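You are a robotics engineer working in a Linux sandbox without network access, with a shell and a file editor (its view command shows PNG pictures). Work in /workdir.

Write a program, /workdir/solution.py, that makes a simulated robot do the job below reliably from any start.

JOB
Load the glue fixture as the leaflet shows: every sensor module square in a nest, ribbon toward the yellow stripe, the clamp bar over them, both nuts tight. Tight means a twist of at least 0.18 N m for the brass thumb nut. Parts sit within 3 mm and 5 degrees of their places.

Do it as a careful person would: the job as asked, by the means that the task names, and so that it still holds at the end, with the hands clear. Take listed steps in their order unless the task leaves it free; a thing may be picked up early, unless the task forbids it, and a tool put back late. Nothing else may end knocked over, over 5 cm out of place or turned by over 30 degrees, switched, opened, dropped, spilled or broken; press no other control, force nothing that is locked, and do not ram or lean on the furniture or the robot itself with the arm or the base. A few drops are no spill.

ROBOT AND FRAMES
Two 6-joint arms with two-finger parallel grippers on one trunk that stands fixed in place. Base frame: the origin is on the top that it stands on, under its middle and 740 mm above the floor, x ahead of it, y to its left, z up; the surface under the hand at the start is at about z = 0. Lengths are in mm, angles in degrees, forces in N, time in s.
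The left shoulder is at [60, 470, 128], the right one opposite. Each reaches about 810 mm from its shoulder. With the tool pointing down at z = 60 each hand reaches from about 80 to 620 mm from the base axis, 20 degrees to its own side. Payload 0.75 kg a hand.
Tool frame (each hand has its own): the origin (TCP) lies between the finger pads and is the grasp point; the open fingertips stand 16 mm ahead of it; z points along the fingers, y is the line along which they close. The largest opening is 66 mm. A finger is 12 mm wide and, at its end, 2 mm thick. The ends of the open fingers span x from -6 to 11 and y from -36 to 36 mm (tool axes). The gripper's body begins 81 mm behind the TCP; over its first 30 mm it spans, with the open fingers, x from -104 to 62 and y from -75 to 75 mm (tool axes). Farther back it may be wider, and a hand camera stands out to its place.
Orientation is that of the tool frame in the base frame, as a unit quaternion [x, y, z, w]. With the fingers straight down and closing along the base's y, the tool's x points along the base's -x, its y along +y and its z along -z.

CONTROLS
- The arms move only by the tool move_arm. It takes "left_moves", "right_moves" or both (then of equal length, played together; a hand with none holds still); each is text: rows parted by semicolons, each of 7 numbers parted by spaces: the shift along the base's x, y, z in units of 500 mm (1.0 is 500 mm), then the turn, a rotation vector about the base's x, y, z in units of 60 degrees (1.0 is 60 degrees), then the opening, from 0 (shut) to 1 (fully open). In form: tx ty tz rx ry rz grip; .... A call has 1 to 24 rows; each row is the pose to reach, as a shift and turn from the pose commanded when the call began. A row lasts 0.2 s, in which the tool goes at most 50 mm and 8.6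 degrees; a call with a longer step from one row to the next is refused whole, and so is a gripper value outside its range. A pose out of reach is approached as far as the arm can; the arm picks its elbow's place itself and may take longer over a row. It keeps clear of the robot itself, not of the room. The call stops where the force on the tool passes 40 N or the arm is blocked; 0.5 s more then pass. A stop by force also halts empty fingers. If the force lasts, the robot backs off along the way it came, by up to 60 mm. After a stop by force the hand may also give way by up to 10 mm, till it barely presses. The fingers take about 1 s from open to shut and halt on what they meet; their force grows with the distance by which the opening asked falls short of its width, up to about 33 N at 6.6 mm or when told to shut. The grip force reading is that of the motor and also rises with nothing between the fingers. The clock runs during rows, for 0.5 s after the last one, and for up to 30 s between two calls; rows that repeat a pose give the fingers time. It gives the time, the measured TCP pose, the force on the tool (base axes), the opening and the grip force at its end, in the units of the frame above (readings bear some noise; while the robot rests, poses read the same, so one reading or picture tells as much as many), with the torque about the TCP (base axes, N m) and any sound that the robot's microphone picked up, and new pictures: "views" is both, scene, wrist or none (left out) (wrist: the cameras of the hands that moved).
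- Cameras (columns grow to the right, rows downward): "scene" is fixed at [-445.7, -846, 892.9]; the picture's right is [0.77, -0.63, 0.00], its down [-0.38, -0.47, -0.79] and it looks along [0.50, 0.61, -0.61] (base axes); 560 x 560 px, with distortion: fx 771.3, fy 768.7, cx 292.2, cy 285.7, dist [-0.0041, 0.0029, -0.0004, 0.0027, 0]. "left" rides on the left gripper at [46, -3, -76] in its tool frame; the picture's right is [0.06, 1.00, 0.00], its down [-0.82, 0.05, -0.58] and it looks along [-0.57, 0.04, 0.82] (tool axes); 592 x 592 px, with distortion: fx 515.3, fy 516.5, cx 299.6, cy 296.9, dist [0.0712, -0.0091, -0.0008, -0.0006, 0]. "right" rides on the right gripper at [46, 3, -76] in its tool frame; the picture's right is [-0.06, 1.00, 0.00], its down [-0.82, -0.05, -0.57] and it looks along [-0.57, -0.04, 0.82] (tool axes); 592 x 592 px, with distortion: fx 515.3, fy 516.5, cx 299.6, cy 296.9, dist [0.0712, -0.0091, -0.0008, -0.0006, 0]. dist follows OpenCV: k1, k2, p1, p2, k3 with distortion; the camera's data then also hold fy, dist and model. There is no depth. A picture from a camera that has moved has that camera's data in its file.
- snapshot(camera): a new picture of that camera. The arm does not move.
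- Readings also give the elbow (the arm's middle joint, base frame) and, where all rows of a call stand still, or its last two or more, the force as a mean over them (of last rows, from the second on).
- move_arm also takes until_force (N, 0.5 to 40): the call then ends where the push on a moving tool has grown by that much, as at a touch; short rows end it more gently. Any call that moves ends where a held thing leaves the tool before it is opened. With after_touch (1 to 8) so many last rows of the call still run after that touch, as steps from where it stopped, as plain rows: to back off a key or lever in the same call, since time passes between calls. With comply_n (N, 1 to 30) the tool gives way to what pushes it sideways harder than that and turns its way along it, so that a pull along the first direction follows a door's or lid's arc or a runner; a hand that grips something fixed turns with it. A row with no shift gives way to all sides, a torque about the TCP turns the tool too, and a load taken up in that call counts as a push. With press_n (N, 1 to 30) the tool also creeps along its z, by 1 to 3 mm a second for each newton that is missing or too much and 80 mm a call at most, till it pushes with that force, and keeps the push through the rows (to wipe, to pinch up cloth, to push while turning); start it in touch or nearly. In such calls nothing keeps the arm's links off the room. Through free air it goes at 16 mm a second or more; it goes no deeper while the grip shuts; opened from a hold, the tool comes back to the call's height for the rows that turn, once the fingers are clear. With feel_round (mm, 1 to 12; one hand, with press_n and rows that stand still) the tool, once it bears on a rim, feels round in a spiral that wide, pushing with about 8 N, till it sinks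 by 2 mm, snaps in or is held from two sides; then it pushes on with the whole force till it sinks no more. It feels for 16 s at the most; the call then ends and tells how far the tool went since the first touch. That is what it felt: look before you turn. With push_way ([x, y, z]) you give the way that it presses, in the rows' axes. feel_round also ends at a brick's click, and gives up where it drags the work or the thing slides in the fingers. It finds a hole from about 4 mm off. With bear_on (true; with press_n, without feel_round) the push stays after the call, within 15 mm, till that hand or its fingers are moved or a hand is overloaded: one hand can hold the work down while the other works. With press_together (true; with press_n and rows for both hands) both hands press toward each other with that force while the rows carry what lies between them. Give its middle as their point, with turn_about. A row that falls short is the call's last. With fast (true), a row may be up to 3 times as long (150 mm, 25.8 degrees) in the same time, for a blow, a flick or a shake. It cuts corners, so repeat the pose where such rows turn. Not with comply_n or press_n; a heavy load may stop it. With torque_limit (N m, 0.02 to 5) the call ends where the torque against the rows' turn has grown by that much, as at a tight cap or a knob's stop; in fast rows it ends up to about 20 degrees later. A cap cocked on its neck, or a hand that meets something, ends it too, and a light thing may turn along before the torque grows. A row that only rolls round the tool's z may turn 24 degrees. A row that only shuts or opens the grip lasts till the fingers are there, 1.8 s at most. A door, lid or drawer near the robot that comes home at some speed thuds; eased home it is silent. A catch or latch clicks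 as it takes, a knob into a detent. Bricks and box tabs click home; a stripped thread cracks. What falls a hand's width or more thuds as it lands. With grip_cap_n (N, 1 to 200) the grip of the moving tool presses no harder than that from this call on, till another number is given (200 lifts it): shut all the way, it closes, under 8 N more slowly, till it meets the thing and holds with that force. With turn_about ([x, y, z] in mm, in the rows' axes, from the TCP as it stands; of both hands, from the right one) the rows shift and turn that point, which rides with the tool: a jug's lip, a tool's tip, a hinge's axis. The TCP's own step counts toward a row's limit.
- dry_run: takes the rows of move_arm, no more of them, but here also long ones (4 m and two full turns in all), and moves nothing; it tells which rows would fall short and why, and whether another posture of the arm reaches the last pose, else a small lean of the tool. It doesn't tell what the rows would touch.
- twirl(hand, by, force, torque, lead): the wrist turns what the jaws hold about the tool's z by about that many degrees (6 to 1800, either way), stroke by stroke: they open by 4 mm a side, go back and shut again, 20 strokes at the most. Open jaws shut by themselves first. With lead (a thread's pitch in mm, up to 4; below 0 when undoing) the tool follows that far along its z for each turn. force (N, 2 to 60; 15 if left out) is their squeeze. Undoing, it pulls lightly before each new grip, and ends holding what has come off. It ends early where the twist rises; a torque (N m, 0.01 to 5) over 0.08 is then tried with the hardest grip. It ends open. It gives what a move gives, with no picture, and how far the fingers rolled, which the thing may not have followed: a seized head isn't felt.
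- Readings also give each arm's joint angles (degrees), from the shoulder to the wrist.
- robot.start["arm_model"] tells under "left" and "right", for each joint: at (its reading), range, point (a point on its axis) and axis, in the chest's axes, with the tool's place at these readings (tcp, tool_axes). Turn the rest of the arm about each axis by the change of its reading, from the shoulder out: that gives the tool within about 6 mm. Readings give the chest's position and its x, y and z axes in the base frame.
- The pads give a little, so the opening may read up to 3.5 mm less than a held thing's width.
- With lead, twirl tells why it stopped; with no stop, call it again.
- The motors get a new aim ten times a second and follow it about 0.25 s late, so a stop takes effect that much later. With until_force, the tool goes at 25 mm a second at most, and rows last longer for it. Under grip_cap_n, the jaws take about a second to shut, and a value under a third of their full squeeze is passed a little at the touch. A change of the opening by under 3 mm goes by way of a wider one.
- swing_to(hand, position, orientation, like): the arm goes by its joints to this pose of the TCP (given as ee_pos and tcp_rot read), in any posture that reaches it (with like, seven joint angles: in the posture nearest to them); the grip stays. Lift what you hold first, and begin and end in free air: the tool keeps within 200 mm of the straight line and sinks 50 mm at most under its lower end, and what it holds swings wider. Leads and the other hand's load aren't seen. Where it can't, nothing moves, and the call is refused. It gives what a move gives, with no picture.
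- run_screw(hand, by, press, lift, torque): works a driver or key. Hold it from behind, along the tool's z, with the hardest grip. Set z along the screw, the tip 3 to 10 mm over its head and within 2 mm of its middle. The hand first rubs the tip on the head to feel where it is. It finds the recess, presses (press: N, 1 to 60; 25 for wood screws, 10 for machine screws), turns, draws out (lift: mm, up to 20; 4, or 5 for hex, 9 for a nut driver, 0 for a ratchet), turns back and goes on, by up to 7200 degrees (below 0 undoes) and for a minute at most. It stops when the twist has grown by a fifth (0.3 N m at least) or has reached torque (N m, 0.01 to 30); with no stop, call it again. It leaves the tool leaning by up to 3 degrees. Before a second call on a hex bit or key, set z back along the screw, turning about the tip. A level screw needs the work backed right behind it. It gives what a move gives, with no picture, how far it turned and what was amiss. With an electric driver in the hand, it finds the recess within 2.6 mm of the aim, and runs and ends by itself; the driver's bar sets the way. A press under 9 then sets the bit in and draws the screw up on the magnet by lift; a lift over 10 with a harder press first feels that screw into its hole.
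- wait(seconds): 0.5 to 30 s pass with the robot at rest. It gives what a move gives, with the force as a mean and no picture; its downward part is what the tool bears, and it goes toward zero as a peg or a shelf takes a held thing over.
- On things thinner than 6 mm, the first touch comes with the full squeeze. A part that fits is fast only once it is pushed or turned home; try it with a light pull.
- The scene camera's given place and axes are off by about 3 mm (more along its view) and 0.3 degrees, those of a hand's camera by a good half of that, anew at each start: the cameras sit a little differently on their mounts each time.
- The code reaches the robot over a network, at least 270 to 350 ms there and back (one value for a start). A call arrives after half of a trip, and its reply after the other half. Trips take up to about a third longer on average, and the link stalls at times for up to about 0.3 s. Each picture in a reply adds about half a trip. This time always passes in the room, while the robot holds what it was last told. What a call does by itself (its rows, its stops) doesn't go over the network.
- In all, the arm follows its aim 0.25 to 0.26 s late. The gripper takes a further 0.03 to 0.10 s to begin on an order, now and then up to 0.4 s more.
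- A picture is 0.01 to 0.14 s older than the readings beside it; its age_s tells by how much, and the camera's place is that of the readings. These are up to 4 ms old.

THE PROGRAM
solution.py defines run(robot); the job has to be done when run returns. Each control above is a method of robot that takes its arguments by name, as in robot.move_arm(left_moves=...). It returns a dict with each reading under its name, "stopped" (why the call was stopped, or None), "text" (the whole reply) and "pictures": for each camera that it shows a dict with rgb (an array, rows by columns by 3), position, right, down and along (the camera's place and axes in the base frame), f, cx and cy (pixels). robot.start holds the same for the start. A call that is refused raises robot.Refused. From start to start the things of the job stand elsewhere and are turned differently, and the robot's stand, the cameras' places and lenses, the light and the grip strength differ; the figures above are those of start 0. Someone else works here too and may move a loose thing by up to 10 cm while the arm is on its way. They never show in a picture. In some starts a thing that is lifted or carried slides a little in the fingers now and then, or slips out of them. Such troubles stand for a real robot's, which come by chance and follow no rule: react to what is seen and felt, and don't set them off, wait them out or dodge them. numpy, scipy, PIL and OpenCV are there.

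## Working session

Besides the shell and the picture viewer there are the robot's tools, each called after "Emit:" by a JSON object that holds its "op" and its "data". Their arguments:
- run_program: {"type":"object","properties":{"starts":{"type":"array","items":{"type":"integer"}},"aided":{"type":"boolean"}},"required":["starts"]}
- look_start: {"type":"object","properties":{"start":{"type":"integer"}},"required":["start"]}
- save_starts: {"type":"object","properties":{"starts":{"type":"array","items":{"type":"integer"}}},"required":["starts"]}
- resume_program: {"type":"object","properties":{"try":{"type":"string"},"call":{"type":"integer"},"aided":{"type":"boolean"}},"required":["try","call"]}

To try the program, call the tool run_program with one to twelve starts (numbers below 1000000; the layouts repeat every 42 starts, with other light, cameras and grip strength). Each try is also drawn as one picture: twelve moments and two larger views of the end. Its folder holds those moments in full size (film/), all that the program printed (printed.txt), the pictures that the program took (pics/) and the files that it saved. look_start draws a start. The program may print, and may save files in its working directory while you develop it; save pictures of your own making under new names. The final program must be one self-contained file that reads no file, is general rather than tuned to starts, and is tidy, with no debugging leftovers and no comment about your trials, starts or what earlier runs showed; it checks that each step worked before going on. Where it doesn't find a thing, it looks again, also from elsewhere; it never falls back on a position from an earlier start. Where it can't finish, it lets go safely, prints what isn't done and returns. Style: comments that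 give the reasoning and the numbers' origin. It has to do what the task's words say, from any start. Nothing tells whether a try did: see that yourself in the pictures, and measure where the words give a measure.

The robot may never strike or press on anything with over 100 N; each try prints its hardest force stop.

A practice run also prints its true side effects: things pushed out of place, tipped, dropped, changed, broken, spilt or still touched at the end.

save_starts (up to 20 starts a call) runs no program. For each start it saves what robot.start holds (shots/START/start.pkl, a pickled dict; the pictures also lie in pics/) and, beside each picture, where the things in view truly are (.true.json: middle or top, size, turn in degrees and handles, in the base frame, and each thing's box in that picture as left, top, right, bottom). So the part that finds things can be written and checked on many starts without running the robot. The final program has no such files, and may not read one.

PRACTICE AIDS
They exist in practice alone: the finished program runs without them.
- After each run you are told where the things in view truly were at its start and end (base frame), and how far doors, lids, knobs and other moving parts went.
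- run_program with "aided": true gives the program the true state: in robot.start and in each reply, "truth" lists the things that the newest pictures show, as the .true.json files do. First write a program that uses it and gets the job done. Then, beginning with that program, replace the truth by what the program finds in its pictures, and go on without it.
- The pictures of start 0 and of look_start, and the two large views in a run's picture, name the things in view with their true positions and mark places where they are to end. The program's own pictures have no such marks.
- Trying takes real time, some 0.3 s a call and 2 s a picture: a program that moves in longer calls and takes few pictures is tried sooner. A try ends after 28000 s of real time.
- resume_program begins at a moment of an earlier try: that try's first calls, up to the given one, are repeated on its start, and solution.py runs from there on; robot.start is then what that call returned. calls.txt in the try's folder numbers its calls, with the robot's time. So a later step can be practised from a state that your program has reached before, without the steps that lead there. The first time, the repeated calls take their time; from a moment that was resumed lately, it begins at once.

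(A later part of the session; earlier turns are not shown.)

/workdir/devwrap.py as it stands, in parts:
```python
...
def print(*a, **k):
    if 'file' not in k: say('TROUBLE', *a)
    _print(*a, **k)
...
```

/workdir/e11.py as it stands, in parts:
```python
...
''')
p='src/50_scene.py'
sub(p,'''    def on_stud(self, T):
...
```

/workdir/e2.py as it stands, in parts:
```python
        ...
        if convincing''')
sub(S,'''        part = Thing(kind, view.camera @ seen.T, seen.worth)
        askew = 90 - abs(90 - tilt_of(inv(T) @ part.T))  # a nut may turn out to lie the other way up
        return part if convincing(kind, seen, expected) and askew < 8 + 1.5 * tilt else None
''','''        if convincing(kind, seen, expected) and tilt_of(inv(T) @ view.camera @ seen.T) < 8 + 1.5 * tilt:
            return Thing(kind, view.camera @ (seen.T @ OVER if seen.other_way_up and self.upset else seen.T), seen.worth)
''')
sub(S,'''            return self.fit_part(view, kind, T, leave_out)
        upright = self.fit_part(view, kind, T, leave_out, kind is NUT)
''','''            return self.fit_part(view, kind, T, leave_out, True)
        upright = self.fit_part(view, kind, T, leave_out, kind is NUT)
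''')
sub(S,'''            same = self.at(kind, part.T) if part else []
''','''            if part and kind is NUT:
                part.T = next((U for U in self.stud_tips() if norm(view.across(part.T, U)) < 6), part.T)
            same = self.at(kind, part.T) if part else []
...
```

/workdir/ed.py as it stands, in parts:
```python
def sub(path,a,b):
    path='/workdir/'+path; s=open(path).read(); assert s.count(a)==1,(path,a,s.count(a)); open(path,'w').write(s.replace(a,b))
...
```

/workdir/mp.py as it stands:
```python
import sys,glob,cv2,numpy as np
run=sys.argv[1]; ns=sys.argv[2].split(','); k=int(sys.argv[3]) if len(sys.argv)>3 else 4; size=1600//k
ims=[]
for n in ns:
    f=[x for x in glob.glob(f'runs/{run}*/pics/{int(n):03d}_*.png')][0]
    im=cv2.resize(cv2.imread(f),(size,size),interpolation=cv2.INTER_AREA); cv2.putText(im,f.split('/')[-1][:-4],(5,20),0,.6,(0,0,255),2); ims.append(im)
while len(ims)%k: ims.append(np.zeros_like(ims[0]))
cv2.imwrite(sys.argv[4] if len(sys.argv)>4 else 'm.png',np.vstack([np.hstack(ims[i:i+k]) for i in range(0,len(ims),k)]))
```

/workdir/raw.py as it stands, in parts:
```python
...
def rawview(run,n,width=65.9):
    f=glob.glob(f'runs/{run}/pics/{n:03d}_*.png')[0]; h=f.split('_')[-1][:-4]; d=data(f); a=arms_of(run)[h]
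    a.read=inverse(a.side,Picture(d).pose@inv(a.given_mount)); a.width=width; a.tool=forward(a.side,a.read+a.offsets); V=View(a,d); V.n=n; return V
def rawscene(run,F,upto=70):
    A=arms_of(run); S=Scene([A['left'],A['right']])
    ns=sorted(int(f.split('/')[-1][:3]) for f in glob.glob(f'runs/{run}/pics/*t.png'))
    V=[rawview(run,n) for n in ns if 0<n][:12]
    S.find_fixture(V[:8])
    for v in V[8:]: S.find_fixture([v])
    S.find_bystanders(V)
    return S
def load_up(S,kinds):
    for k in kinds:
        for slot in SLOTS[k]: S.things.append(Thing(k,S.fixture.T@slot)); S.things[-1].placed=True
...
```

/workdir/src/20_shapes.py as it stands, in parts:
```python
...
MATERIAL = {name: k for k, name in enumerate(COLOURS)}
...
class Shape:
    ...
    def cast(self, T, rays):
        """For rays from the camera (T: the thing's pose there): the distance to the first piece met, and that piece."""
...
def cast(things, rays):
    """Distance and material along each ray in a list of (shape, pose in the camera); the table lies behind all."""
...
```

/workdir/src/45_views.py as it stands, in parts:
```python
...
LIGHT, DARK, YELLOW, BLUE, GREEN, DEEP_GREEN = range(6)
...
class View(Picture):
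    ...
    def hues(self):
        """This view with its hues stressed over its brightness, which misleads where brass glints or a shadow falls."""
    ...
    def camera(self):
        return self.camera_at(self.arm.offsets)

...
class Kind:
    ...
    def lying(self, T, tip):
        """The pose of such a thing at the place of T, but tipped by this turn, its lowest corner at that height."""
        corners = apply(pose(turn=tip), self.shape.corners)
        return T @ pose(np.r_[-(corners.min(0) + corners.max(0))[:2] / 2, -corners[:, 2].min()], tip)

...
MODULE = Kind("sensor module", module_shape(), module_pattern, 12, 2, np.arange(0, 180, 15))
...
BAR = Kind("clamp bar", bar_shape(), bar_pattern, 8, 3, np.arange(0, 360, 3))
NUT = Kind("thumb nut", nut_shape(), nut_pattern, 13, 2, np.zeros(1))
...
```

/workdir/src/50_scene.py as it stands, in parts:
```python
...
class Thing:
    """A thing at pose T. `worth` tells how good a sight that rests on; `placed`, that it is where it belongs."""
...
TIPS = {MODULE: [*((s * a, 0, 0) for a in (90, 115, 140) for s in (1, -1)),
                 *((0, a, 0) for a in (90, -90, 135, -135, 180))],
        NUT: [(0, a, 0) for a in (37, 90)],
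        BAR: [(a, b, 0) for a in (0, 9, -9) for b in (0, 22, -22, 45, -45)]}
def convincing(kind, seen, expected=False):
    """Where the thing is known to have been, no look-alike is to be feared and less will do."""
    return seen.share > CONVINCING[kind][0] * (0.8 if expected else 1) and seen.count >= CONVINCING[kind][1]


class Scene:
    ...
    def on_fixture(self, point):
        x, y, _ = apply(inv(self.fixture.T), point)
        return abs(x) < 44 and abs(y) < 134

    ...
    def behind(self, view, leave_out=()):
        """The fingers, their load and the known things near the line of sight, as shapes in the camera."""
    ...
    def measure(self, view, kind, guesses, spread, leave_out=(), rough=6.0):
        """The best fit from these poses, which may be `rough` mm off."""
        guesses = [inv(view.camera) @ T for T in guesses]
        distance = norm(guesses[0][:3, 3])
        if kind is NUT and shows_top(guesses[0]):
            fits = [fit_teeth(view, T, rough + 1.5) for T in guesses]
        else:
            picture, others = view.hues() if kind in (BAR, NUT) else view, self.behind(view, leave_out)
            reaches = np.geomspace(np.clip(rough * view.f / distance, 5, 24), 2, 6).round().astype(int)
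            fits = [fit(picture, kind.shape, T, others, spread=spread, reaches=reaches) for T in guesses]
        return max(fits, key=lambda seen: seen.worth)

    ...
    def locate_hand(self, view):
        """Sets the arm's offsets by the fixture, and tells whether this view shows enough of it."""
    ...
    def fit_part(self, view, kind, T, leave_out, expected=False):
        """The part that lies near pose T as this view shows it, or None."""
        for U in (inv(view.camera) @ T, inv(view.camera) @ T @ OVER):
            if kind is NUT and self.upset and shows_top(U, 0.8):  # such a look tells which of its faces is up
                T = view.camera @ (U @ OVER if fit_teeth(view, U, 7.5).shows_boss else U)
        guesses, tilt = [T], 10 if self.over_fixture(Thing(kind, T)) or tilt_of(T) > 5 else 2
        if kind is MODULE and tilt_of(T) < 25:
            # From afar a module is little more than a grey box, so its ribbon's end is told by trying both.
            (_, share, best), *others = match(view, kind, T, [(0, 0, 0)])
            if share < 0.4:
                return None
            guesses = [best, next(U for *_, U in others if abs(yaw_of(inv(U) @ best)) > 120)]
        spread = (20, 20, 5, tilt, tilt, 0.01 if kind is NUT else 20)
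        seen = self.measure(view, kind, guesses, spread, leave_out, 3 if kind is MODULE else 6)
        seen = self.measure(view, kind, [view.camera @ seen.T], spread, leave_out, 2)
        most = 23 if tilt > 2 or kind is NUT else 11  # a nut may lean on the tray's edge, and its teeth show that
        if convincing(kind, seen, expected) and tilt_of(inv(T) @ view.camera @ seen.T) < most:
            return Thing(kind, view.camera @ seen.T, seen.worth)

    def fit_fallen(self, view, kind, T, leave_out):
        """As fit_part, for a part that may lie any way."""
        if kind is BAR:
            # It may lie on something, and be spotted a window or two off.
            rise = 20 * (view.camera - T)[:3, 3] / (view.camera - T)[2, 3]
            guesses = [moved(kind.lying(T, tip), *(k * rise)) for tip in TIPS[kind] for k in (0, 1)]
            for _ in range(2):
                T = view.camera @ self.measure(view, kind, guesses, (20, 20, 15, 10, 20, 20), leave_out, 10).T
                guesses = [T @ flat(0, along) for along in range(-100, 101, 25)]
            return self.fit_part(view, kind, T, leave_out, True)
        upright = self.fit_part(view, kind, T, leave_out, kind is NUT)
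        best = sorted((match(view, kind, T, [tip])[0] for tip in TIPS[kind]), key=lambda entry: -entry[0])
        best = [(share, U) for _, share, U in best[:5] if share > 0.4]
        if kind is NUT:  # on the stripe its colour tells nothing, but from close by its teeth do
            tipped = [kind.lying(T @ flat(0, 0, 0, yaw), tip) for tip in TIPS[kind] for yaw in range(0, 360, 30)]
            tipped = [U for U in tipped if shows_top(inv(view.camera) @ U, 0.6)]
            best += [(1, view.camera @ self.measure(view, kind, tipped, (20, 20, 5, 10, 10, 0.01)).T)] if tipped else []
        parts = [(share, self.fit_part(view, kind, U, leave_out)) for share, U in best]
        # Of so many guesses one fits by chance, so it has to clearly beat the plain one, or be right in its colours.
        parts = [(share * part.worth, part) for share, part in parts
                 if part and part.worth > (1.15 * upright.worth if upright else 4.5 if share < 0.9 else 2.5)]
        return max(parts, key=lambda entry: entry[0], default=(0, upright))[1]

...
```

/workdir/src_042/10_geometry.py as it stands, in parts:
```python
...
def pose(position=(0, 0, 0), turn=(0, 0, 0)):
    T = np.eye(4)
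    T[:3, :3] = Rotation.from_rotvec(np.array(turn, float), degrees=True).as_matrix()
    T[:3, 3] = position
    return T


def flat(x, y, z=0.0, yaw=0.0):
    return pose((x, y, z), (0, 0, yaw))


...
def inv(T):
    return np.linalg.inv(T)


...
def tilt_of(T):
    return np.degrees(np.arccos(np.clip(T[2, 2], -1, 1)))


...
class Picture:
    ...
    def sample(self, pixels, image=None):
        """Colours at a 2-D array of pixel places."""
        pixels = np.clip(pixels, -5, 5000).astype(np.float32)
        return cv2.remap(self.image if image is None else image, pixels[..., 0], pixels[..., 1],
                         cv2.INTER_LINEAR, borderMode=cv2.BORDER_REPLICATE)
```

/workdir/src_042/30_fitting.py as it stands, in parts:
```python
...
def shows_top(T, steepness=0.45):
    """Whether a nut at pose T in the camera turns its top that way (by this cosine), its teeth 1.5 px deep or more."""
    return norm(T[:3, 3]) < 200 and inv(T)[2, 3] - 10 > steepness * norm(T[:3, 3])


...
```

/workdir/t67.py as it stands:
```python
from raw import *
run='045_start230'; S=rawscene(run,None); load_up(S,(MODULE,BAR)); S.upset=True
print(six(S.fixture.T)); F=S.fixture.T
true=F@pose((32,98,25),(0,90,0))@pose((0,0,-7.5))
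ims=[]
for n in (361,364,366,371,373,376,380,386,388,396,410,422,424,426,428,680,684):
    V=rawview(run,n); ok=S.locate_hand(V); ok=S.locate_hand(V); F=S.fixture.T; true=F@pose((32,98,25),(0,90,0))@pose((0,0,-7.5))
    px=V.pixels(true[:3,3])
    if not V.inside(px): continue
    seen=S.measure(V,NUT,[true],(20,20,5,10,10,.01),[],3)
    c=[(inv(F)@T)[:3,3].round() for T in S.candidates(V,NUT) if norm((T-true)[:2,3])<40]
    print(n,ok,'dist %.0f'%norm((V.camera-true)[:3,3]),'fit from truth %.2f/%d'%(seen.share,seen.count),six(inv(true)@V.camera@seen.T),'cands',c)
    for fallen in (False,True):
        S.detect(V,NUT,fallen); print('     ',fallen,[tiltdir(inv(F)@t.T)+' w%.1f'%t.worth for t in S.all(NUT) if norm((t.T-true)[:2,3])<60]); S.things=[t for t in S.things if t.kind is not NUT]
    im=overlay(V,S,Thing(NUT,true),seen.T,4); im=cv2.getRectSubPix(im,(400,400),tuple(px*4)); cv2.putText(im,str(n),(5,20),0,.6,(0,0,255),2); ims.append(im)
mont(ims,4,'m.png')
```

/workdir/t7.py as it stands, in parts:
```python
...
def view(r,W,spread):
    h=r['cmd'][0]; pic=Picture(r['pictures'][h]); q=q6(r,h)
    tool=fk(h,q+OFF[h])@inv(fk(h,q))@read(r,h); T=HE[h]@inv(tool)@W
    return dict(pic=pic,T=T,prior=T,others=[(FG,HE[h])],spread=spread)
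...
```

```bash
cd /workdir && cat > e12.py <<'EOF'
from ed import sub
sub('src/50_scene.py','''            picture, others = view.hues() if kind in (BAR, NUT) else view, self.behind(view, leave_out)
''','''            picture, others = view.hues() if kind in (BAR, NUT) else view, self.behind(view, leave_out)
            if kind is NUT:  # no edge shows where its brass meets the yellow stripe
                picture.palette[MATERIAL["stripe"]] = picture.palette[MATERIAL["brass"]]
''')
sub('src/50_scene.py','''        if kind is NUT:  # on the stripe its colour tells nothing, but from close by its teeth do
            tipped = [kind.lying(T @ flat(0, 0, 0, yaw), tip) for tip in TIPS[kind] for yaw in range(0, 360, 30)]
            tipped = [U for U in tipped if shows_top(inv(view.camera) @ U, 0.6)]
            best += [(1, view.camera @ self.measure(view, kind, tipped, (20, 20, 5, 10, 10, 0.01)).T)] if tipped else []
''','''        if kind is NUT:  # on the stripe its colour tells nothing, but its teeth or its outline do
            tipped = [kind.lying(T @ flat(0, 0, 0, yaw), tip) for tip in TIPS[kind] for yaw in range(0, 360, 30)]
            toothed = [U for U in tipped if shows_top(inv(view.camera) @ U, 0.6)]
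            outlined = [U for U in tipped if not shows_top(inv(view.camera) @ U) and self.on_fixture(U[:3, 3])]
            best += [(1, view.camera @ self.measure(view, kind, guesses, (20, 20, 5, 10, 10, 0.01)).T)
                     for guesses in (toothed, outlined) if guesses]
''')
EOF
python e12.py && time python t67.py
```

```text
[206.72 -49.21   0.     0.     0.    -0.2 ]
361 True dist 324 fit from truth 1.00/27 [-0.71 -0.06 -0.13 -0.61  0.26 -0.  ] cands [array([34., 95., 12.]), array([30., 74., 12.]), array([ 36., 114.,  12.])]
      False []
      True ['at [25.2 97.1 23.4] tilt 90 dir 1 w5.1']
364 True dist 315 fit from truth 1.00/25 [-0.5  -0.32  0.13 -0.09 -0.42 -0.  ] cands [array([ 33., 101.,  12.]), array([31., 62., 12.]), array([29., 81., 12.]), array([ 42., 118.,  12.])]
      False []
      True ['at [25.8 99.2 23.2] tilt 64 dir -20 w5.1']
366 True dist 400 fit from truth 1.00/22 [-0.58 -0.52  0.17  0.35 -0.62  0.  ] cands [array([33., 99., 12.]), array([31., 64., 12.]), array([15., 69., 36.]), array([43., 81., 12.])]
      False []
      True ['at [25.1 98.2 24.3] tilt 89 dir -0 w4.7']
371 True dist 154 fit from truth 0.92/54 [-2.58 -0.71  1.81 -1.45 -3.2   0.  ] cands [array([35., 98., 12.]), array([45., 65., 12.]), array([21., 77., 32.]), array([48., 83., 12.]), array([31., 91., 34.]), array([31., 63., 34.]), array([ 33., 116.,  12.])]
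      False []
      True []
373 True dist 302 fit from truth 1.00/29 [ 0.62 -0.22  0.26 -0.21 -0.2  -0.  ] cands [array([33., 95., 12.]), array([19., 86., 36.]), array([43., 75., 12.])]
      False []
      True ['at [25.7 96.7 20.5] tilt 90 dir 1 w5.4']
376 True dist 377 fit from truth 0.82/23 [ 0.42 -0.13 -0.06  0.7   3.    0.  ] cands [array([34., 96., 12.]), array([40., 77., 12.]), array([13., 71., 27.]), array([16., 90., 36.])]
      False []
      True ['at [29.6 57.1 30.7] tilt 90 dir 0 w4.6', 'at [29.6 86.3 25.5] tilt 88 dir 0 w4.8']
380 True dist 215 fit from truth 0.77/34 [ 0.42 -0.01  0.21 -0.47 -0.24 -0.  ] cands [array([33., 96., 12.]), array([41., 77., 12.]), array([15., 73., 27.]), array([18., 91., 36.]), array([ 35., 115.,  12.])]
      False []
      True ['at [24.9 97.7 27.5] tilt 90 dir 1 w5.0', 'at [29.6 61.8 16.3] tilt 90 dir 0 w5.3']
386 True dist 491 fit from truth 1.00/19 [-0.82 -0.15 -0.   -0.57 -0.82  0.  ] cands [array([33., 94., 12.]), array([31., 69., 12.]), array([ 36., 114.,  12.]), array([10., 90., 36.])]
      False []
      True ['at [24.7 97.7 25.3] tilt 89 dir 1 w4.4']
388 True dist 513 fit from truth 0.80/16 [-1.99  0.46 -0.54 -1.   -0.54  0.  ] cands [array([35., 97., 12.]), array([41., 75., 12.]), array([14., 86., 27.])]
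      False []
      True ['at [43.7 98.6 27.2] tilt 92 dir -180 w3.8']
410 True dist 475 fit from truth 0.84/21 [ 1.97 -0.6  -0.06  1.   -0.82  0.  ] cands [array([36., 96., 12.]), array([13., 73., 27.]), array([45., 79., 12.])]
      False []
      True ['at [24.4 97.1 21.2] tilt 89 dir -1 w4.0']
424 True dist 503 fit from truth 0.71/17 [-0.5  -0.66 -0.17 -0.34  1.54  0.  ] cands [array([29., 98., 12.]), array([39., 64., 12.]), array([13., 70., 27.]), array([45., 84., 12.])]
      False []
      True []
680 True dist 155 fit from truth 1.00/40 [-1.85  1.12 -0.77 -0.12  0.15  0.  ] cands [array([ -1., 121.,  44.]), array([33., 87., 12.]), array([29., 67., 12.]), array([ 39., 105.,  12.]), array([ -3., 103.,  36.])]
      False ['at [  0.  118.   41.5] tilt 0 dir 0 w14.7']
      True ['at [  0.  118.   41.5] tilt 0 dir 0 w14.7', 'at [23.7 99.2 27. ] tilt 90 dir 0 w6.3']
684 True dist 494 fit from truth 1.00/19 [-0.58 -0.24  0.06 -0.64 -0.88  0.  ] cands [array([ -1., 120.,  44.]), array([32., 89., 12.]), array([ 42., 106.,  12.]), array([14., 80., 32.]), array([44., 71., 12.]), array([  3., 131.,  12.])]
      False ['at [  0.  118.   41.5] tilt 0 dir 0 w4.9']
      True ['at [  0.  118.   41.5] tilt 0 dir 0 w4.9']
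real	2m35.186s
user	2m40.450s
sys	0m2.696s
```

```bash
cd /workdir && sed -n 50,90p src/20_shapes.py; cat > t68.py <<'EOF'
from raw import *
run='045_start230'; S=rawscene(run,None); load_up(S,(MODULE,BAR)); S.upset=True
def brassy(self, view, nut, leave_out=()):
    corners = view.pixels(nut.corners)
    pixels = np.stack(np.meshgrid(*np.linspace(corners.min(0), corners.max(0), 30).T), -1)
    rays, others = view.rays(pixels), self.behind(view, leave_out)
    before = cast(others, rays)[1]
    after = cast([(NUT.shape, inv(view.camera) @ nut.T), *others], rays)[1]
    telling = (after == MATERIAL["brass"]) & ~np.isin(before, [MATERIAL[m] for m in ("stripe", "rim", "brass")])
    return view.sample(pixels, view.kinds[YELLOW]).ravel()[telling].mean() / 255, telling.sum()/(after == MATERIAL["brass"]).sum()
for n in (361,364,366,371,373,376,380,386,388,410,424,680):
    V=rawview(run,n); ok=S.locate_hand(V); ok=S.locate_hand(V); F=S.fixture.T
    L=[F@pose((32,98,25),(0,90,0))@pose((0,0,-7.5)), F@pose((29.6,57.1,30.7),(0,90,0)),F@pose((29.6,61.8,16.3),(0,90,0)),F@pose((29.6,86.3,25.5),(0,90,0))]
    L[0]=V.camera@S.measure(V,NUT,[L[0]],(20,20,5,10,10,.01),[],3).T
    print(n,np.array([brassy(S,V,Thing(NUT,T)) for T in L]).ravel())
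EOF
time python t68.py
```

```text
        """For rays from the camera (T: the thing's pose there): the distance to the first piece met, and that piece."""
        eye, rays = inv(T)[:3, 3], rays @ T[:3, :3]
        depth, piece = np.full(len(rays), np.inf), np.full(len(rays), -1)
        offset = self.spheres[:, :3] - eye
        near = (offset ** 2).sum(1)[:, None] - (offset @ rays.T) ** 2 < self.spheres[:, 3:] ** 2
        for k in np.flatnonzero(near.any(1)):
            ids = np.flatnonzero(near[k])
            planes = self.planes[k]
            slope = planes[:, :3] @ rays[ids].T
            slope[np.abs(slope) < 1e-9] = 1e-9
            reach = -(planes[:, :3] @ eye + planes[:, 3])[:, None] / slope
            enter = np.where(slope < 0, reach, -np.inf).max(0)
            hit = (enter < np.where(slope > 0, reach, np.inf).min(0)) & (enter > 0) & (enter < depth[ids])
            depth[ids[hit]], piece[ids[hit]] = enter[hit], k
        return depth, piece

    def gap(self, T, balls, limit):
        """The least distance, up to `limit`, between the shape at pose T and balls given as (x, y, z, radius)."""
        centres, radii = apply(inv(T), balls[:, :3]), balls[:, 3]
        rough = np.linalg.norm(centres[:, None] - self.spheres[:, :3], axis=2) - self.spheres[:, 3] - radii[:, None]
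        for k in np.flatnonzero(rough.min(0) < limit):
            planes = self.planes[k]
            outside = (centres @ planes[:, :3].T + planes[:, 3]).max(1) - radii
            limit = min(limit, np.maximum(outside, rough[:, k]).min())
        return limit


def cast(things, rays):
    """Distance and material along each ray in a list of (shape, pose in the camera); the table lies behind all."""
    depth, material = np.full(len(rays), np.inf), np.full(len(rays), MATERIAL["table"])
    for shape, T in things:
        d, piece = shape.cast(T, rays)
        nearer = d < depth
        depth[nearer], material[nearer] = d[nearer], shape.material[piece[nearer]]
    return depth, material
361 [0.98 0.36 0.07 0.51 0.13 0.23 0.3  0.41]
364 [0.96 0.76 0.07 0.55 0.15 0.25 0.42 0.58]
366 [0.97 0.71 0.09 0.48 0.19 0.22 0.41 0.5 ]
371 [0.97 0.74 0.01 0.47 0.03 0.13 0.56 0.33]
373 [0.83 0.34 0.06 0.39 0.14 0.17 0.12 0.31]
376 [0.95 0.56 0.6  0.02  nan 0.   0.56 0.01]
380 [0.96 0.57 0.64 0.04  nan 0.   0.92 0.02]
386 [0.92 0.32 0.09 0.43 0.21 0.2  0.2  0.35]
388 [0.87 0.53 0.26 0.1  0.59 0.03 0.75 0.08]
410 [0.92 0.46 0.87 0.02  nan 0.    nan 0.  ]
424 [0.95 0.71 0.94 0.02  nan 0.   0.66 0.16]
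680 [0.99 0.49 0.04 0.66 0.08 0.33 0.37 0.52]/workdir/t68.py:10: RuntimeWarning: Mean of empty slice.
  return view.sample(pixels, view.kinds[YELLOW]).ravel()[telling].mean() / 255, telling.sum()/(after == MATERIAL["brass"]).sum()
numpy/_core/_methods.py:144: RuntimeWarning: invalid value encountered in scalar divide
  ret = ret.dtype.type(ret / rcount)

real	0m22.115s
user	0m20.138s
sys	0m1.359s
```

```bash
cd /workdir && cat > e13.py <<'EOF'
from ed import sub
sub('src/50_scene.py','''        if convincing(kind, seen, expected) and tilt_of(inv(T) @ view.camera @ seen.T) < most:
            return Thing(kind, view.camera @ seen.T, seen.worth)
''','''        part = Thing(kind, view.camera @ seen.T, seen.worth)
        if kind is NUT and tilt > 2 and not shows_top(seen.T) and not self.stands_out(view, part, leave_out):
            return None
        return part if convincing(kind, seen, expected) and tilt_of(inv(T) @ part.T) < most else None

    def stands_out(self, view, nut, leave_out):
        """Whether the picture is yellow where a nut would hide other colours: the stripe's edges can mimic one."""
        corners, others = view.pixels(nut.corners), self.behind(view, leave_out)
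        pixels = np.stack(np.meshgrid(*np.linspace(corners.min(0), corners.max(0), 30).T), -1)
        bare, brass = (cast(shapes, view.rays(pixels))[1]
                       for shapes in (others, [(NUT.shape, inv(view.camera) @ nut.T), *others]))
        telling = (brass == MATERIAL["brass"]) & ~np.isin(bare, (MATERIAL["stripe"], MATERIAL["rim"]))
        return telling.sum() > 100 and view.sample(pixels, view.kinds[YELLOW]).ravel()[telling].mean() > 0.65 * 255
''')
EOF
python e13.py && sed -i 's/for fallen in (False,True):/for fallen in (True,):/' t67.py && time python t67.py 2>&1 | grep -v "fit from"
```

```text
[206.72 -49.21   0.     0.     0.    -0.2 ]
      True ['at [25.2 97.1 23.4] tilt 90 dir 1 w5.1']
      True ['at [25.8 99.2 23.2] tilt 64 dir -20 w5.1']
      True ['at [25.1 98.2 24.3] tilt 89 dir -0 w4.7']
      True []
      True ['at [25.7 96.7 20.5] tilt 90 dir 1 w5.4']
      True ['at [24.4 98.1 21.4] tilt 93 dir -1 w4.3', 'at [44.2 81.8 24.9] tilt 88 dir -179 w4.3']
      True ['at [24.9 97.7 27.5] tilt 90 dir 1 w5.0']
      True ['at [24.7 97.7 25.3] tilt 89 dir 1 w4.4']
      True ['at [43.7 98.6 27.2] tilt 92 dir -180 w3.8']
      True ['at [24.4 97.1 21.2] tilt 89 dir -1 w4.0']
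      True []
      True ['at [  0.  118.   41.5] tilt 0 dir 0 w14.7', 'at [23.7 99.2 27. ] tilt 90 dir 0 w6.3']
      True ['at [  0.  118.   41.5] tilt 0 dir 0 w4.9']
real	2m23.654s
user	2m30.880s
sys	0m2.179s
```

```bash
cd /workdir && ls runs/045_start225/pics | tr '\n' ' ' | cut -c1-1500; tail -15 runs/045_start225/printed.txt; python mp.py 045_start225 295,298,300,303,305,307 3 m2.png
```

```text
000_left.json 000_left.png 000_right.json 000_right.png 000_scene.json 000_scene.png 007_left.json 007_left.png 009_left.json 009_left.png 012_left.json 012_left.png 014_left.json 014_left.png 020_right.json 020_right.png 022_right.json 022_right.png 025_right.json 025_right.png 027_right.json 027_right.png 033_left.json 033_left.png 037_left.json 037_left.png 043_right.json 043_right.png 047_right.json 047_right.png 051_left.json 051_left.png 054_left.json 054_left.png 062_left.json 062_left.png 066_left.json 066_left.png 068_left.json 068_left.png 077_left.json 077_left.png 080_left.json 080_left.png 082_left.json 082_left.png 086_left.json 086_left.png 092_right.json 092_right.png 094_right.json 094_right.png 103_right.json 103_right.png 109_right.json 109_right.png 111_right.json 111_right.png 119_right.json 119_right.png 124_left.json 124_left.png 126_left.json 126_left.png 136_left.json 136_left.png 140_left.json 140_left.png 142_left.json 142_left.png 150_left.json 150_left.png 152_left.json 152_left.png 154_left.json 154_left.png 157_left.json 157_left.png 162_left.json 162_left.png 166_left.json 166_left.png 168_left.json 168_left.png 178_left.json 178_left.png 183_left.json 183_left.png 185_left.json 185_left.png 191_left.json 191_left.png 194_left.json 194_left.png 196_left.json 196_left.png 200_left.json 200_left.png 203_left.json 203_left.png 205_left.json 205_left.png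 217_left.json 217_left.png 221_left.json 221_left.png 223_left.json 223_left.png 231_left.json 
Trying anew: the clamp bar is not where it was
Trying anew: the clamp bar lies otherwise than it seemed
Trying anew: the clamp bar lies otherwise than it seemed
Trying anew: the clamp bar is not where it was
Trying anew: the clamp bar lies otherwise than it seemed
Trying anew: the clamp bar is not where it was
Trying anew: the clamp bar is not where it was
Trying anew: the clamp bar is not where it was
Trying anew: the clamp bar is not where it was
Trying anew: the clamp bar is not where it was
Trying anew: the clamp bar is not where it was
Trying anew: the clamp bar is not where it was
Trying anew: the clamp bar is not where it was
Trying anew: the clamp bar lies otherwise than it seemed
Not in place: clamp bar, thumb nutTraceback (most recent call last):
  File "/workdir/mp.py", line 5, in <module>
    f=[x for x in glob.glob(f'runs/{run}*/pics/{int(n):03d}_*.png')][0]
      ~~~~~~~~~~~~~~~~~~~~~~~~~~~~~~~~~~~~~~~~~~~~~~~~~~~~~~~~~~~~~~^^^
IndexError: list index out of range
```

```bash
cd /workdir; grep -c stands_out src/50_scene.py; ls runs/045_start225/pics | grep png | awk -F_ '$1>=280 && $1<=400' | tr '\n' ' '; head -12 runs/045_start225/printed.txt
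```

```text
2
284_right.png 287_right.png 295_left.png 297_left.png 300_left.png 303_left.png 306_left.png 309_left.png 311_left.png 314_left.png 318_left.png 321_left.png 324_left.png 327_left.png 329_left.png 331_left.png 333_left.png 337_right.png 340_right.png 343_right.png 348_left.png 351_left.png 355_right.png 360_left.png 364_right.png 369_left.png 371_left.png 373_left.png 376_left.png 380_left.png 382_left.png 384_left.png 387_left.png 391_left.png 394_right.png Trying anew: the sensor module has slipped in the fingers
Trying anew: the right arm was stopped (stopped in row 13 (right hand): the held thing left the tool; the commanded pose is now the measured one)
Trying anew: the right arm was stopped (stopped in row 6 (right hand): the held thing left the tool; the commanded pose is now the measured one)
Trying anew: the clamp bar is not where it was
Trying anew: the clamp bar is not where it was
Trying anew: the clamp bar is not where it was
Trying anew: the clamp bar is not where it was
Trying anew: the clamp bar is not where it was
Trying anew: the clamp bar lies otherwise than it seemed
Trying anew: the clamp bar lies otherwise than it seemed
Trying anew: the clamp bar is not where it was
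Trying anew: the clamp bar lies otherwise than it seemed
```

```bash
cd /workdir && cat src/*.py > solution.py && python lint.py; awk 'length>120' solution.py | wc -l; python -c "import solution; print('ok')"; rm -rf src_046; cp -r src src_046
```

```text
0
ok
```

Emit:
{"op": "run_program", "data": {"starts": [231,232,233,234,235,236,237,238,239,240]}}

```text
start 231: the program ran to its end; ended at 1559 s after 751 calls; force stops 0; side effects: none; picture: runs/046_start231/film.png
truly, at the start (base frame, mm): sensor module middle [55.0, 73.0, 14.0], turned 175.0 degrees; sensor module middle [323.0, 49.0, 14.0], turned -78.0 degrees; sensor module middle [76.0, 273.0, 14.0], turned 138.0 degrees; sensor module middle [209.0, -33.0, 33.0], turned -83.0 degrees; clamp bar middle [262.0, -351.0, 4.0], turned -166.0 degrees; brass thumb nut middle [154.0, -238.0, 8.0], turned 10.0 degrees; leaflet middle [493.0, 47.0, 133.0], turned -87.0 degrees; blue carrier tray middle [210.0, 285.0, 4.0], turned -90.0 degrees
truly, at the end (base frame, mm): sensor module middle [210.0, 25.0, 30.0], turned 0.0 degrees; sensor module middle [210.0, -24.0, 30.0], turned 0.0 degrees; sensor module middle [209.0, 76.0, 30.0], turned 0.0 degrees; sensor module middle [210.0, -75.0, 30.0], turned 0.0 degrees; clamp bar middle [210.0, 0.0, 32.0], turned -90.0 degrees; brass thumb nut middle [210.0, 118.0, 43.0], turned -107.0 degrees; brass thumb nut middle [210.0, -118.0, 43.0], turned -159.0 degrees; blue carrier tray middle [210.0, 285.0, 4.0], turned -90.0 degrees
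Trying anew: the sensor module has slipped in the fingers
Trying anew: the right arm cannot go straight to [210.  12. 129.]
Trying anew: the right arm was stopped (stopped in row 7 (right hand): the held thing left the tool; the commanded pose is now the measured one)

start 232: the program ran to its end; ended at 719 s after 299 calls; force stops 0; side effects: none; picture: runs/046_start232/film.png
truly, at the start (base frame, mm): sensor module middle [-3.0, 345.0, 14.0], turned -110.0 degrees; sensor module middle [73.0, 51.0, 14.0], turned -123.0 degrees; sensor module middle [304.0, 53.0, 14.0], turned 43.0 degrees; sensor module middle [210.0, -15.0, 33.0], turned -86.0 degrees; clamp bar middle [139.0, -212.0, 4.0], turned 24.0 degrees; brass thumb nut middle [329.0, -16.0, 8.0], turned 126.0 degrees; brass thumb nut middle [363.0, -312.0, 8.0], turned -108.0 degrees; leaflet middle [523.0, 52.0, 133.0], turned -100.0 degrees; blue carrier tray middle [210.0, 285.0, 4.0], turned -90.0 degrees
truly, at the end (base frame, mm): sensor module middle [211.0, 75.0, 30.0], turned 0.0 degrees; sensor module middle [210.0, 25.0, 30.0], turned 0.0 degrees; sensor module middle [211.0, -25.0, 30.0], turned 0.0 degrees; sensor module middle [210.0, -75.0, 30.0], turned 0.0 degrees; clamp bar middle [134.0, -39.0, 4.0], turned -88.0 degrees; brass thumb nut middle [329.0, -16.0, 8.0], turned 126.0 degrees; brass thumb nut middle [363.0, -312.0, 8.0], turned -108.0 degrees; blue carrier tray middle [210.0, 285.0, 4.0], turned -90.0 degrees
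Trying anew: the right arm was stopped (stopped in row 19 (right hand): the held thing left the tool; the commanded pose is now the measured one)
Trying anew: there is no room to grip the clamp bar that way
Trying anew: no hand can get at the clamp bar
Trying anew: no hand can get at the clamp bar
Trying anew: no hand can get at the clamp bar
Trying anew: no hand can get at the clamp bar
Trying anew: no hand can get at the clamp bar
Trying anew: no hand can get at the clamp bar
Trying anew: no hand can get at the clamp bar
Trying anew: no hand can get at the clamp bar
Trying anew: no hand can get at the clamp bar
Trying anew: no hand can get at the clamp bar
Trying anew: no hand can get at the clamp bar
Trying anew: no hand can get at the clamp bar
Trying anew: no hand can get at the clamp bar
Trying anew: no hand can get at the clamp bar
Trying anew: no hand can get at the clamp bar
Trying anew: no hand can get at the clamp bar
Trying anew: no hand can get at the clamp bar
Trying anew: no hand can get at the clamp bar
Trying anew: no hand can get at the clamp bar
Not in place: clamp bar, thumb nut

start 233: the program ran to its end; ended at 1236 s after 590 calls; force stops 0; side effects: none; picture: runs/046_start233/film.png
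truly, at the start (base frame, mm): sensor module middle [352.0, -4.0, 14.0], turned 57.0 degrees; sensor module middle [354.0, 178.0, 14.0], turned -15.0 degrees; sensor module middle [155.0, 77.0, 14.0], turned 71.0 degrees; sensor module middle [262.0, -126.0, 33.0], turned -81.0 degrees; clamp bar middle [286.0, -422.0, 4.0], turned -108.0 degrees; brass thumb nut middle [159.0, -228.0, 8.0], turned 12.0 degrees; brass thumb nut middle [449.0, -319.0, 8.0], turned -41.0 degrees; blue carrier tray middle [260.0, 185.0, 4.0], turned -90.0 degrees
truly, at the end (base frame, mm): sensor module middle [260.0, -126.0, 30.0], turned 0.0 degrees; sensor module middle [260.0, -24.0, 30.0], turned 0.0 degrees; sensor module middle [260.0, -76.0, 30.0], turned 0.0 degrees; sensor module middle [260.0, -175.0, 30.0], turned 0.0 degrees; clamp bar middle [259.0, -101.0, 32.0], turned -90.0 degrees; brass thumb nut middle [260.0, 18.0, 43.0], turned -100.0 degrees; brass thumb nut middle [260.0, -218.0, 43.0], turned -101.0 degrees; blue carrier tray middle [260.0, 185.0, 4.0], turned -90.0 degrees
Trying anew: the sensor module is not where it was

start 234: the program ran to its end; ended at 1395 s after 693 calls; force stops 0; side effects: none; picture: runs/046_start234/film.png
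truly, at the start (base frame, mm): sensor module middle [313.0, 281.0, 14.0], turned 123.0 degrees; sensor module middle [127.0, 358.0, 14.0], turned -34.0 degrees; sensor module middle [257.0, 102.0, 14.0], turned 95.0 degrees; sensor module middle [162.0, -76.0, 33.0], turned -81.0 degrees; clamp bar middle [201.0, -351.0, 4.0], turned -100.0 degrees; brass thumb nut middle [-26.0, -299.0, 8.0], turned 88.0 degrees; brass thumb nut middle [264.0, -86.0, 8.0], turned 115.0 degrees; leaflet middle [444.0, 4.0, 133.0], turned -88.0 degrees; blue carrier tray middle [160.0, 235.0, 4.0], turned -90.0 degrees
truly, at the end (base frame, mm): sensor module middle [159.0, -26.0, 30.0], turned 0.0 degrees; sensor module middle [161.0, 25.0, 30.0], turned 0.0 degrees; sensor module middle [160.0, -75.0, 30.0], turned 0.0 degrees; sensor module middle [160.0, -124.0, 30.0], turned 0.0 degrees; clamp bar middle [160.0, -49.0, 32.0], turned -90.0 degrees; brass thumb nut middle [160.0, -168.0, 43.0], turned 144.0 degrees; brass thumb nut middle [160.0, 68.0, 43.0], turned 23.0 degrees; blue carrier tray middle [160.0, 235.0, 4.0], turned -90.0 degrees
Trying anew: the right arm was stopped (stopped in row 6 (right hand): the held thing left the tool; the commanded pose is now the measured one)
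Trying anew: the thumb nut lies otherwise than it seemed
Trying anew: the thumb nut has slipped in the fingers
Trying anew: the left arm was stopped (stopped in row 1 (left hand): the held thing left the tool; the commanded pose is now the measured one)

start 235: the program ran to its end; ended at 1162 s after 553 calls; force stops 0; side effects: none; picture: runs/046_start235/film.png
truly, at the start (base frame, mm): sensor module middle [366.0, 347.0, 14.0], turned -150.0 degrees; sensor module middle [319.0, 130.0, 14.0], turned -14.0 degrees; sensor module middle [321.0, 1.0, 14.0], turned 46.0 degrees; sensor module middle [212.0, -126.0, 33.0], turned -81.0 degrees; clamp bar middle [323.0, -257.0, 4.0], turned -87.0 degrees; brass thumb nut middle [448.0, -449.0, 8.0], turned -76.0 degrees; brass thumb nut middle [23.0, -287.0, 8.0], turned 14.0 degrees; leaflet middle [498.0, -170.0, 133.0], turned -82.0 degrees; blue carrier tray middle [210.0, 185.0, 4.0], turned -90.0 degrees
truly, at the end (base frame, mm): sensor module middle [210.0, -25.0, 30.0], turned 0.0 degrees; sensor module middle [210.0, -76.0, 30.0], turned 0.0 degrees; sensor module middle [211.0, -124.0, 30.0], turned 0.0 degrees; sensor module middle [209.0, -175.0, 30.0], turned 0.0 degrees; clamp bar middle [210.0, -100.0, 32.0], turned -90.0 degrees; brass thumb nut middle [210.0, -218.0, 43.0], turned 52.0 degrees; brass thumb nut middle [210.0, 18.0, 43.0], turned -100.0 degrees; leaflet middle [498.0, -170.0, 133.0], turned -82.0 degrees; blue carrier tray middle [210.0, 185.0, 4.0], turned -90.0 degrees

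start 236: the program ran to its end; ended at 1196 s after 553 calls; force stops 0; side effects: none; picture: runs/046_start236/film.png
truly, at the start (base frame, mm): sensor module middle [390.0, 121.0, 14.0], turned 136.0 degrees; sensor module middle [388.0, 10.0, 14.0], turned 155.0 degrees; sensor module middle [186.0, 102.0, 14.0], turned -57.0 degrees; sensor module middle [259.0, -83.0, 32.0], turned -83.0 degrees; clamp bar middle [244.0, -474.0, 4.0], turned -75.0 degrees; brass thumb nut middle [362.0, -306.0, 8.0], turned 41.0 degrees; brass thumb nut middle [51.0, -129.0, 8.0], turned -97.0 degrees; leaflet middle [559.0, -138.0, 133.0], turned -91.0 degrees; blue carrier tray middle [260.0, 235.0, 4.0], turned -90.0 degrees
truly, at the end (base frame, mm): sensor module middle [260.0, -25.0, 30.0], turned 0.0 degrees; sensor module middle [260.0, -74.0, 30.0], turned 0.0 degrees; sensor module middle [260.0, 25.0, 30.0], turned 0.0 degrees; sensor module middle [259.0, -125.0, 30.0], turned 0.0 degrees; clamp bar middle [260.0, -49.0, 32.0], turned -90.0 degrees; brass thumb nut middle [260.0, 68.0, 43.0], turned 83.0 degrees; blue carrier tray middle [260.0, 235.0, 4.0], turned -90.0 degrees; leaflet middle [559.0, -138.0, 133.0], turned -91.0 degrees
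Trying anew: the sensor module is not where it was

start 237: the program ran to its end; ended at 1250 s after 609 calls; force stops 0; side effects: none; picture: runs/046_start237/film.png
truly, at the start (base frame, mm): sensor module middle [211.0, 540.0, 14.0], turned -87.0 degrees; sensor module middle [331.0, 175.0, 14.0], turned -34.0 degrees; sensor module middle [212.0, 74.0, 33.0], turned -81.0 degrees; clamp bar middle [318.0, -237.0, 4.0], turned 88.0 degrees; brass thumb nut middle [50.0, -168.0, 8.0], turned 92.0 degrees; brass thumb nut middle [319.0, -47.0, 8.0], turned 29.0 degrees; leaflet middle [493.0, 50.0, 133.0], turned -84.0 degrees; blue carrier tray middle [210.0, 385.0, 4.0], turned -90.0 degrees
truly, at the end (base frame, mm): sensor module middle [210.0, 126.0, 30.0], turned 0.0 degrees; sensor module middle [211.0, 175.0, 30.0], turned 0.0 degrees; sensor module middle [211.0, 74.0, 30.0], turned 0.0 degrees; sensor module middle [210.0, 25.0, 30.0], turned 0.0 degrees; clamp bar middle [209.0, 99.0, 32.0], turned -90.0 degrees; brass thumb nut middle [210.0, -18.0, 43.0], turned 156.0 degrees; brass thumb nut middle [210.0, 218.0, 43.0], turned 137.0 degrees; blue carrier tray middle [210.0, 385.0, 4.0], turned -90.0 degrees
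Trying anew: there is no room to grip the sensor module that way

start 238: the program ran to its end; ended at 1200 s after 573 calls; force stops 0; side effects: none; picture: runs/046_start238/film.png
truly, at the start (base frame, mm): sensor module middle [200.0, 124.0, 14.0], turned -42.0 degrees; sensor module middle [263.0, 316.0, 14.0], turned -37.0 degrees; sensor module middle [196.0, 190.0, 14.0], turned 133.0 degrees; sensor module middle [112.0, -26.0, 33.0], turned -81.0 degrees; clamp bar middle [215.0, -182.0, 4.0], turned 90.0 degrees; brass thumb nut middle [207.0, 3.0, 8.0], turned -66.0 degrees; brass thumb nut middle [25.0, -276.0, 8.0], turned 19.0 degrees; leaflet middle [402.0, 44.0, 133.0], turned -100.0 degrees; blue carrier tray middle [110.0, 285.0, 4.0], turned -90.0 degrees
truly, at the end (base frame, mm): sensor module middle [110.0, -24.0, 30.0], turned 0.0 degrees; sensor module middle [111.0, 75.0, 30.0], turned 0.0 degrees; sensor module middle [111.0, 24.0, 30.0], turned 0.0 degrees; sensor module middle [109.0, -74.0, 30.0], turned 0.0 degrees; clamp bar middle [111.0, 0.0, 32.0], turned -90.0 degrees; brass thumb nut middle [110.0, 118.0, 43.0], turned 0.0 degrees; brass thumb nut middle [110.0, -118.0, 43.0], turned 76.0 degrees; blue carrier tray middle [110.0, 285.0, 4.0], turned -90.0 degrees

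start 239: the program ran to its end; ended at 1289 s after 577 calls; force stops 0; side effects: none; picture: runs/046_start239/film.png
truly, at the start (base frame, mm): sensor module middle [412.0, 389.0, 14.0], turned -41.0 degrees; sensor module middle [94.0, 169.0, 14.0], turned -47.0 degrees; sensor module middle [335.0, 115.0, 14.0], turned 167.0 degrees; sensor module middle [261.0, 30.0, 33.0], turned -84.0 degrees; clamp bar middle [243.0, -319.0, 4.0], turned 51.0 degrees; brass thumb nut middle [351.0, 58.0, 8.0], turned -84.0 degrees; brass thumb nut middle [97.0, -8.0, 8.0], turned -130.0 degrees; leaflet middle [564.0, 59.0, 133.0], turned -76.0 degrees; blue carrier tray middle [260.0, 335.0, 4.0], turned -90.0 degrees
truly, at the end (base frame, mm): sensor module middle [261.0, 125.0, 30.0], turned 0.0 degrees; sensor module middle [260.0, 75.0, 30.0], turned 0.0 degrees; sensor module middle [261.0, 24.0, 30.0], turned 0.0 degrees; sensor module middle [261.0, -24.0, 30.0], turned 0.0 degrees; clamp bar middle [260.0, 51.0, 32.0], turned -90.0 degrees; brass thumb nut middle [260.0, 168.0, 43.0], turned -6.0 degrees; brass thumb nut middle [260.0, -68.0, 43.0], turned -96.0 degrees; blue carrier tray middle [260.0, 335.0, 4.0], turned -90.0 degrees

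start 240: the program ran to its end; ended at 1223 s after 572 calls; force stops 0; side effects: none; picture: runs/046_start240/film.png
truly, at the start (base frame, mm): sensor module middle [327.0, 210.0, 14.0], turned -57.0 degrees; sensor module middle [389.0, -14.0, 14.0], turned 68.0 degrees; sensor module middle [327.0, -215.0, 14.0], turned -106.0 degrees; sensor module middle [260.0, -84.0, 33.0], turned -80.0 degrees; clamp bar middle [163.0, -355.0, 4.0], turned -174.0 degrees; brass thumb nut middle [338.0, -8.0, 8.0], turned 147.0 degrees; brass thumb nut middle [67.0, -94.0, 8.0], turned 104.0 degrees; leaflet middle [563.0, -79.0, 133.0], turned -88.0 degrees; blue carrier tray middle [379.0, 268.0, 4.0], turned -77.0 degrees
truly, at the end (base frame, mm): sensor module middle [260.0, 25.0, 30.0], turned 0.0 degrees; sensor module middle [260.0, -25.0, 30.0], turned 0.0 degrees; sensor module middle [259.0, -125.0, 30.0], turned 0.0 degrees; sensor module middle [261.0, -74.0, 30.0], turned 0.0 degrees; clamp bar middle [260.0, -51.0, 32.0], turned -90.0 degrees; brass thumb nut middle [260.0, 68.0, 43.0], turned -156.0 degrees; brass thumb nut middle [260.0, -168.0, 43.0], turned 170.0 degrees; blue carrier tray middle [379.0, 268.0, 4.0], turned -77.0 degrees
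Trying anew: the sensor module is not where it was
Trying anew: there is no room to grip the clamp bar that way
Trying anew: the right arm cannot go straight to [266. -40. 123.]
```

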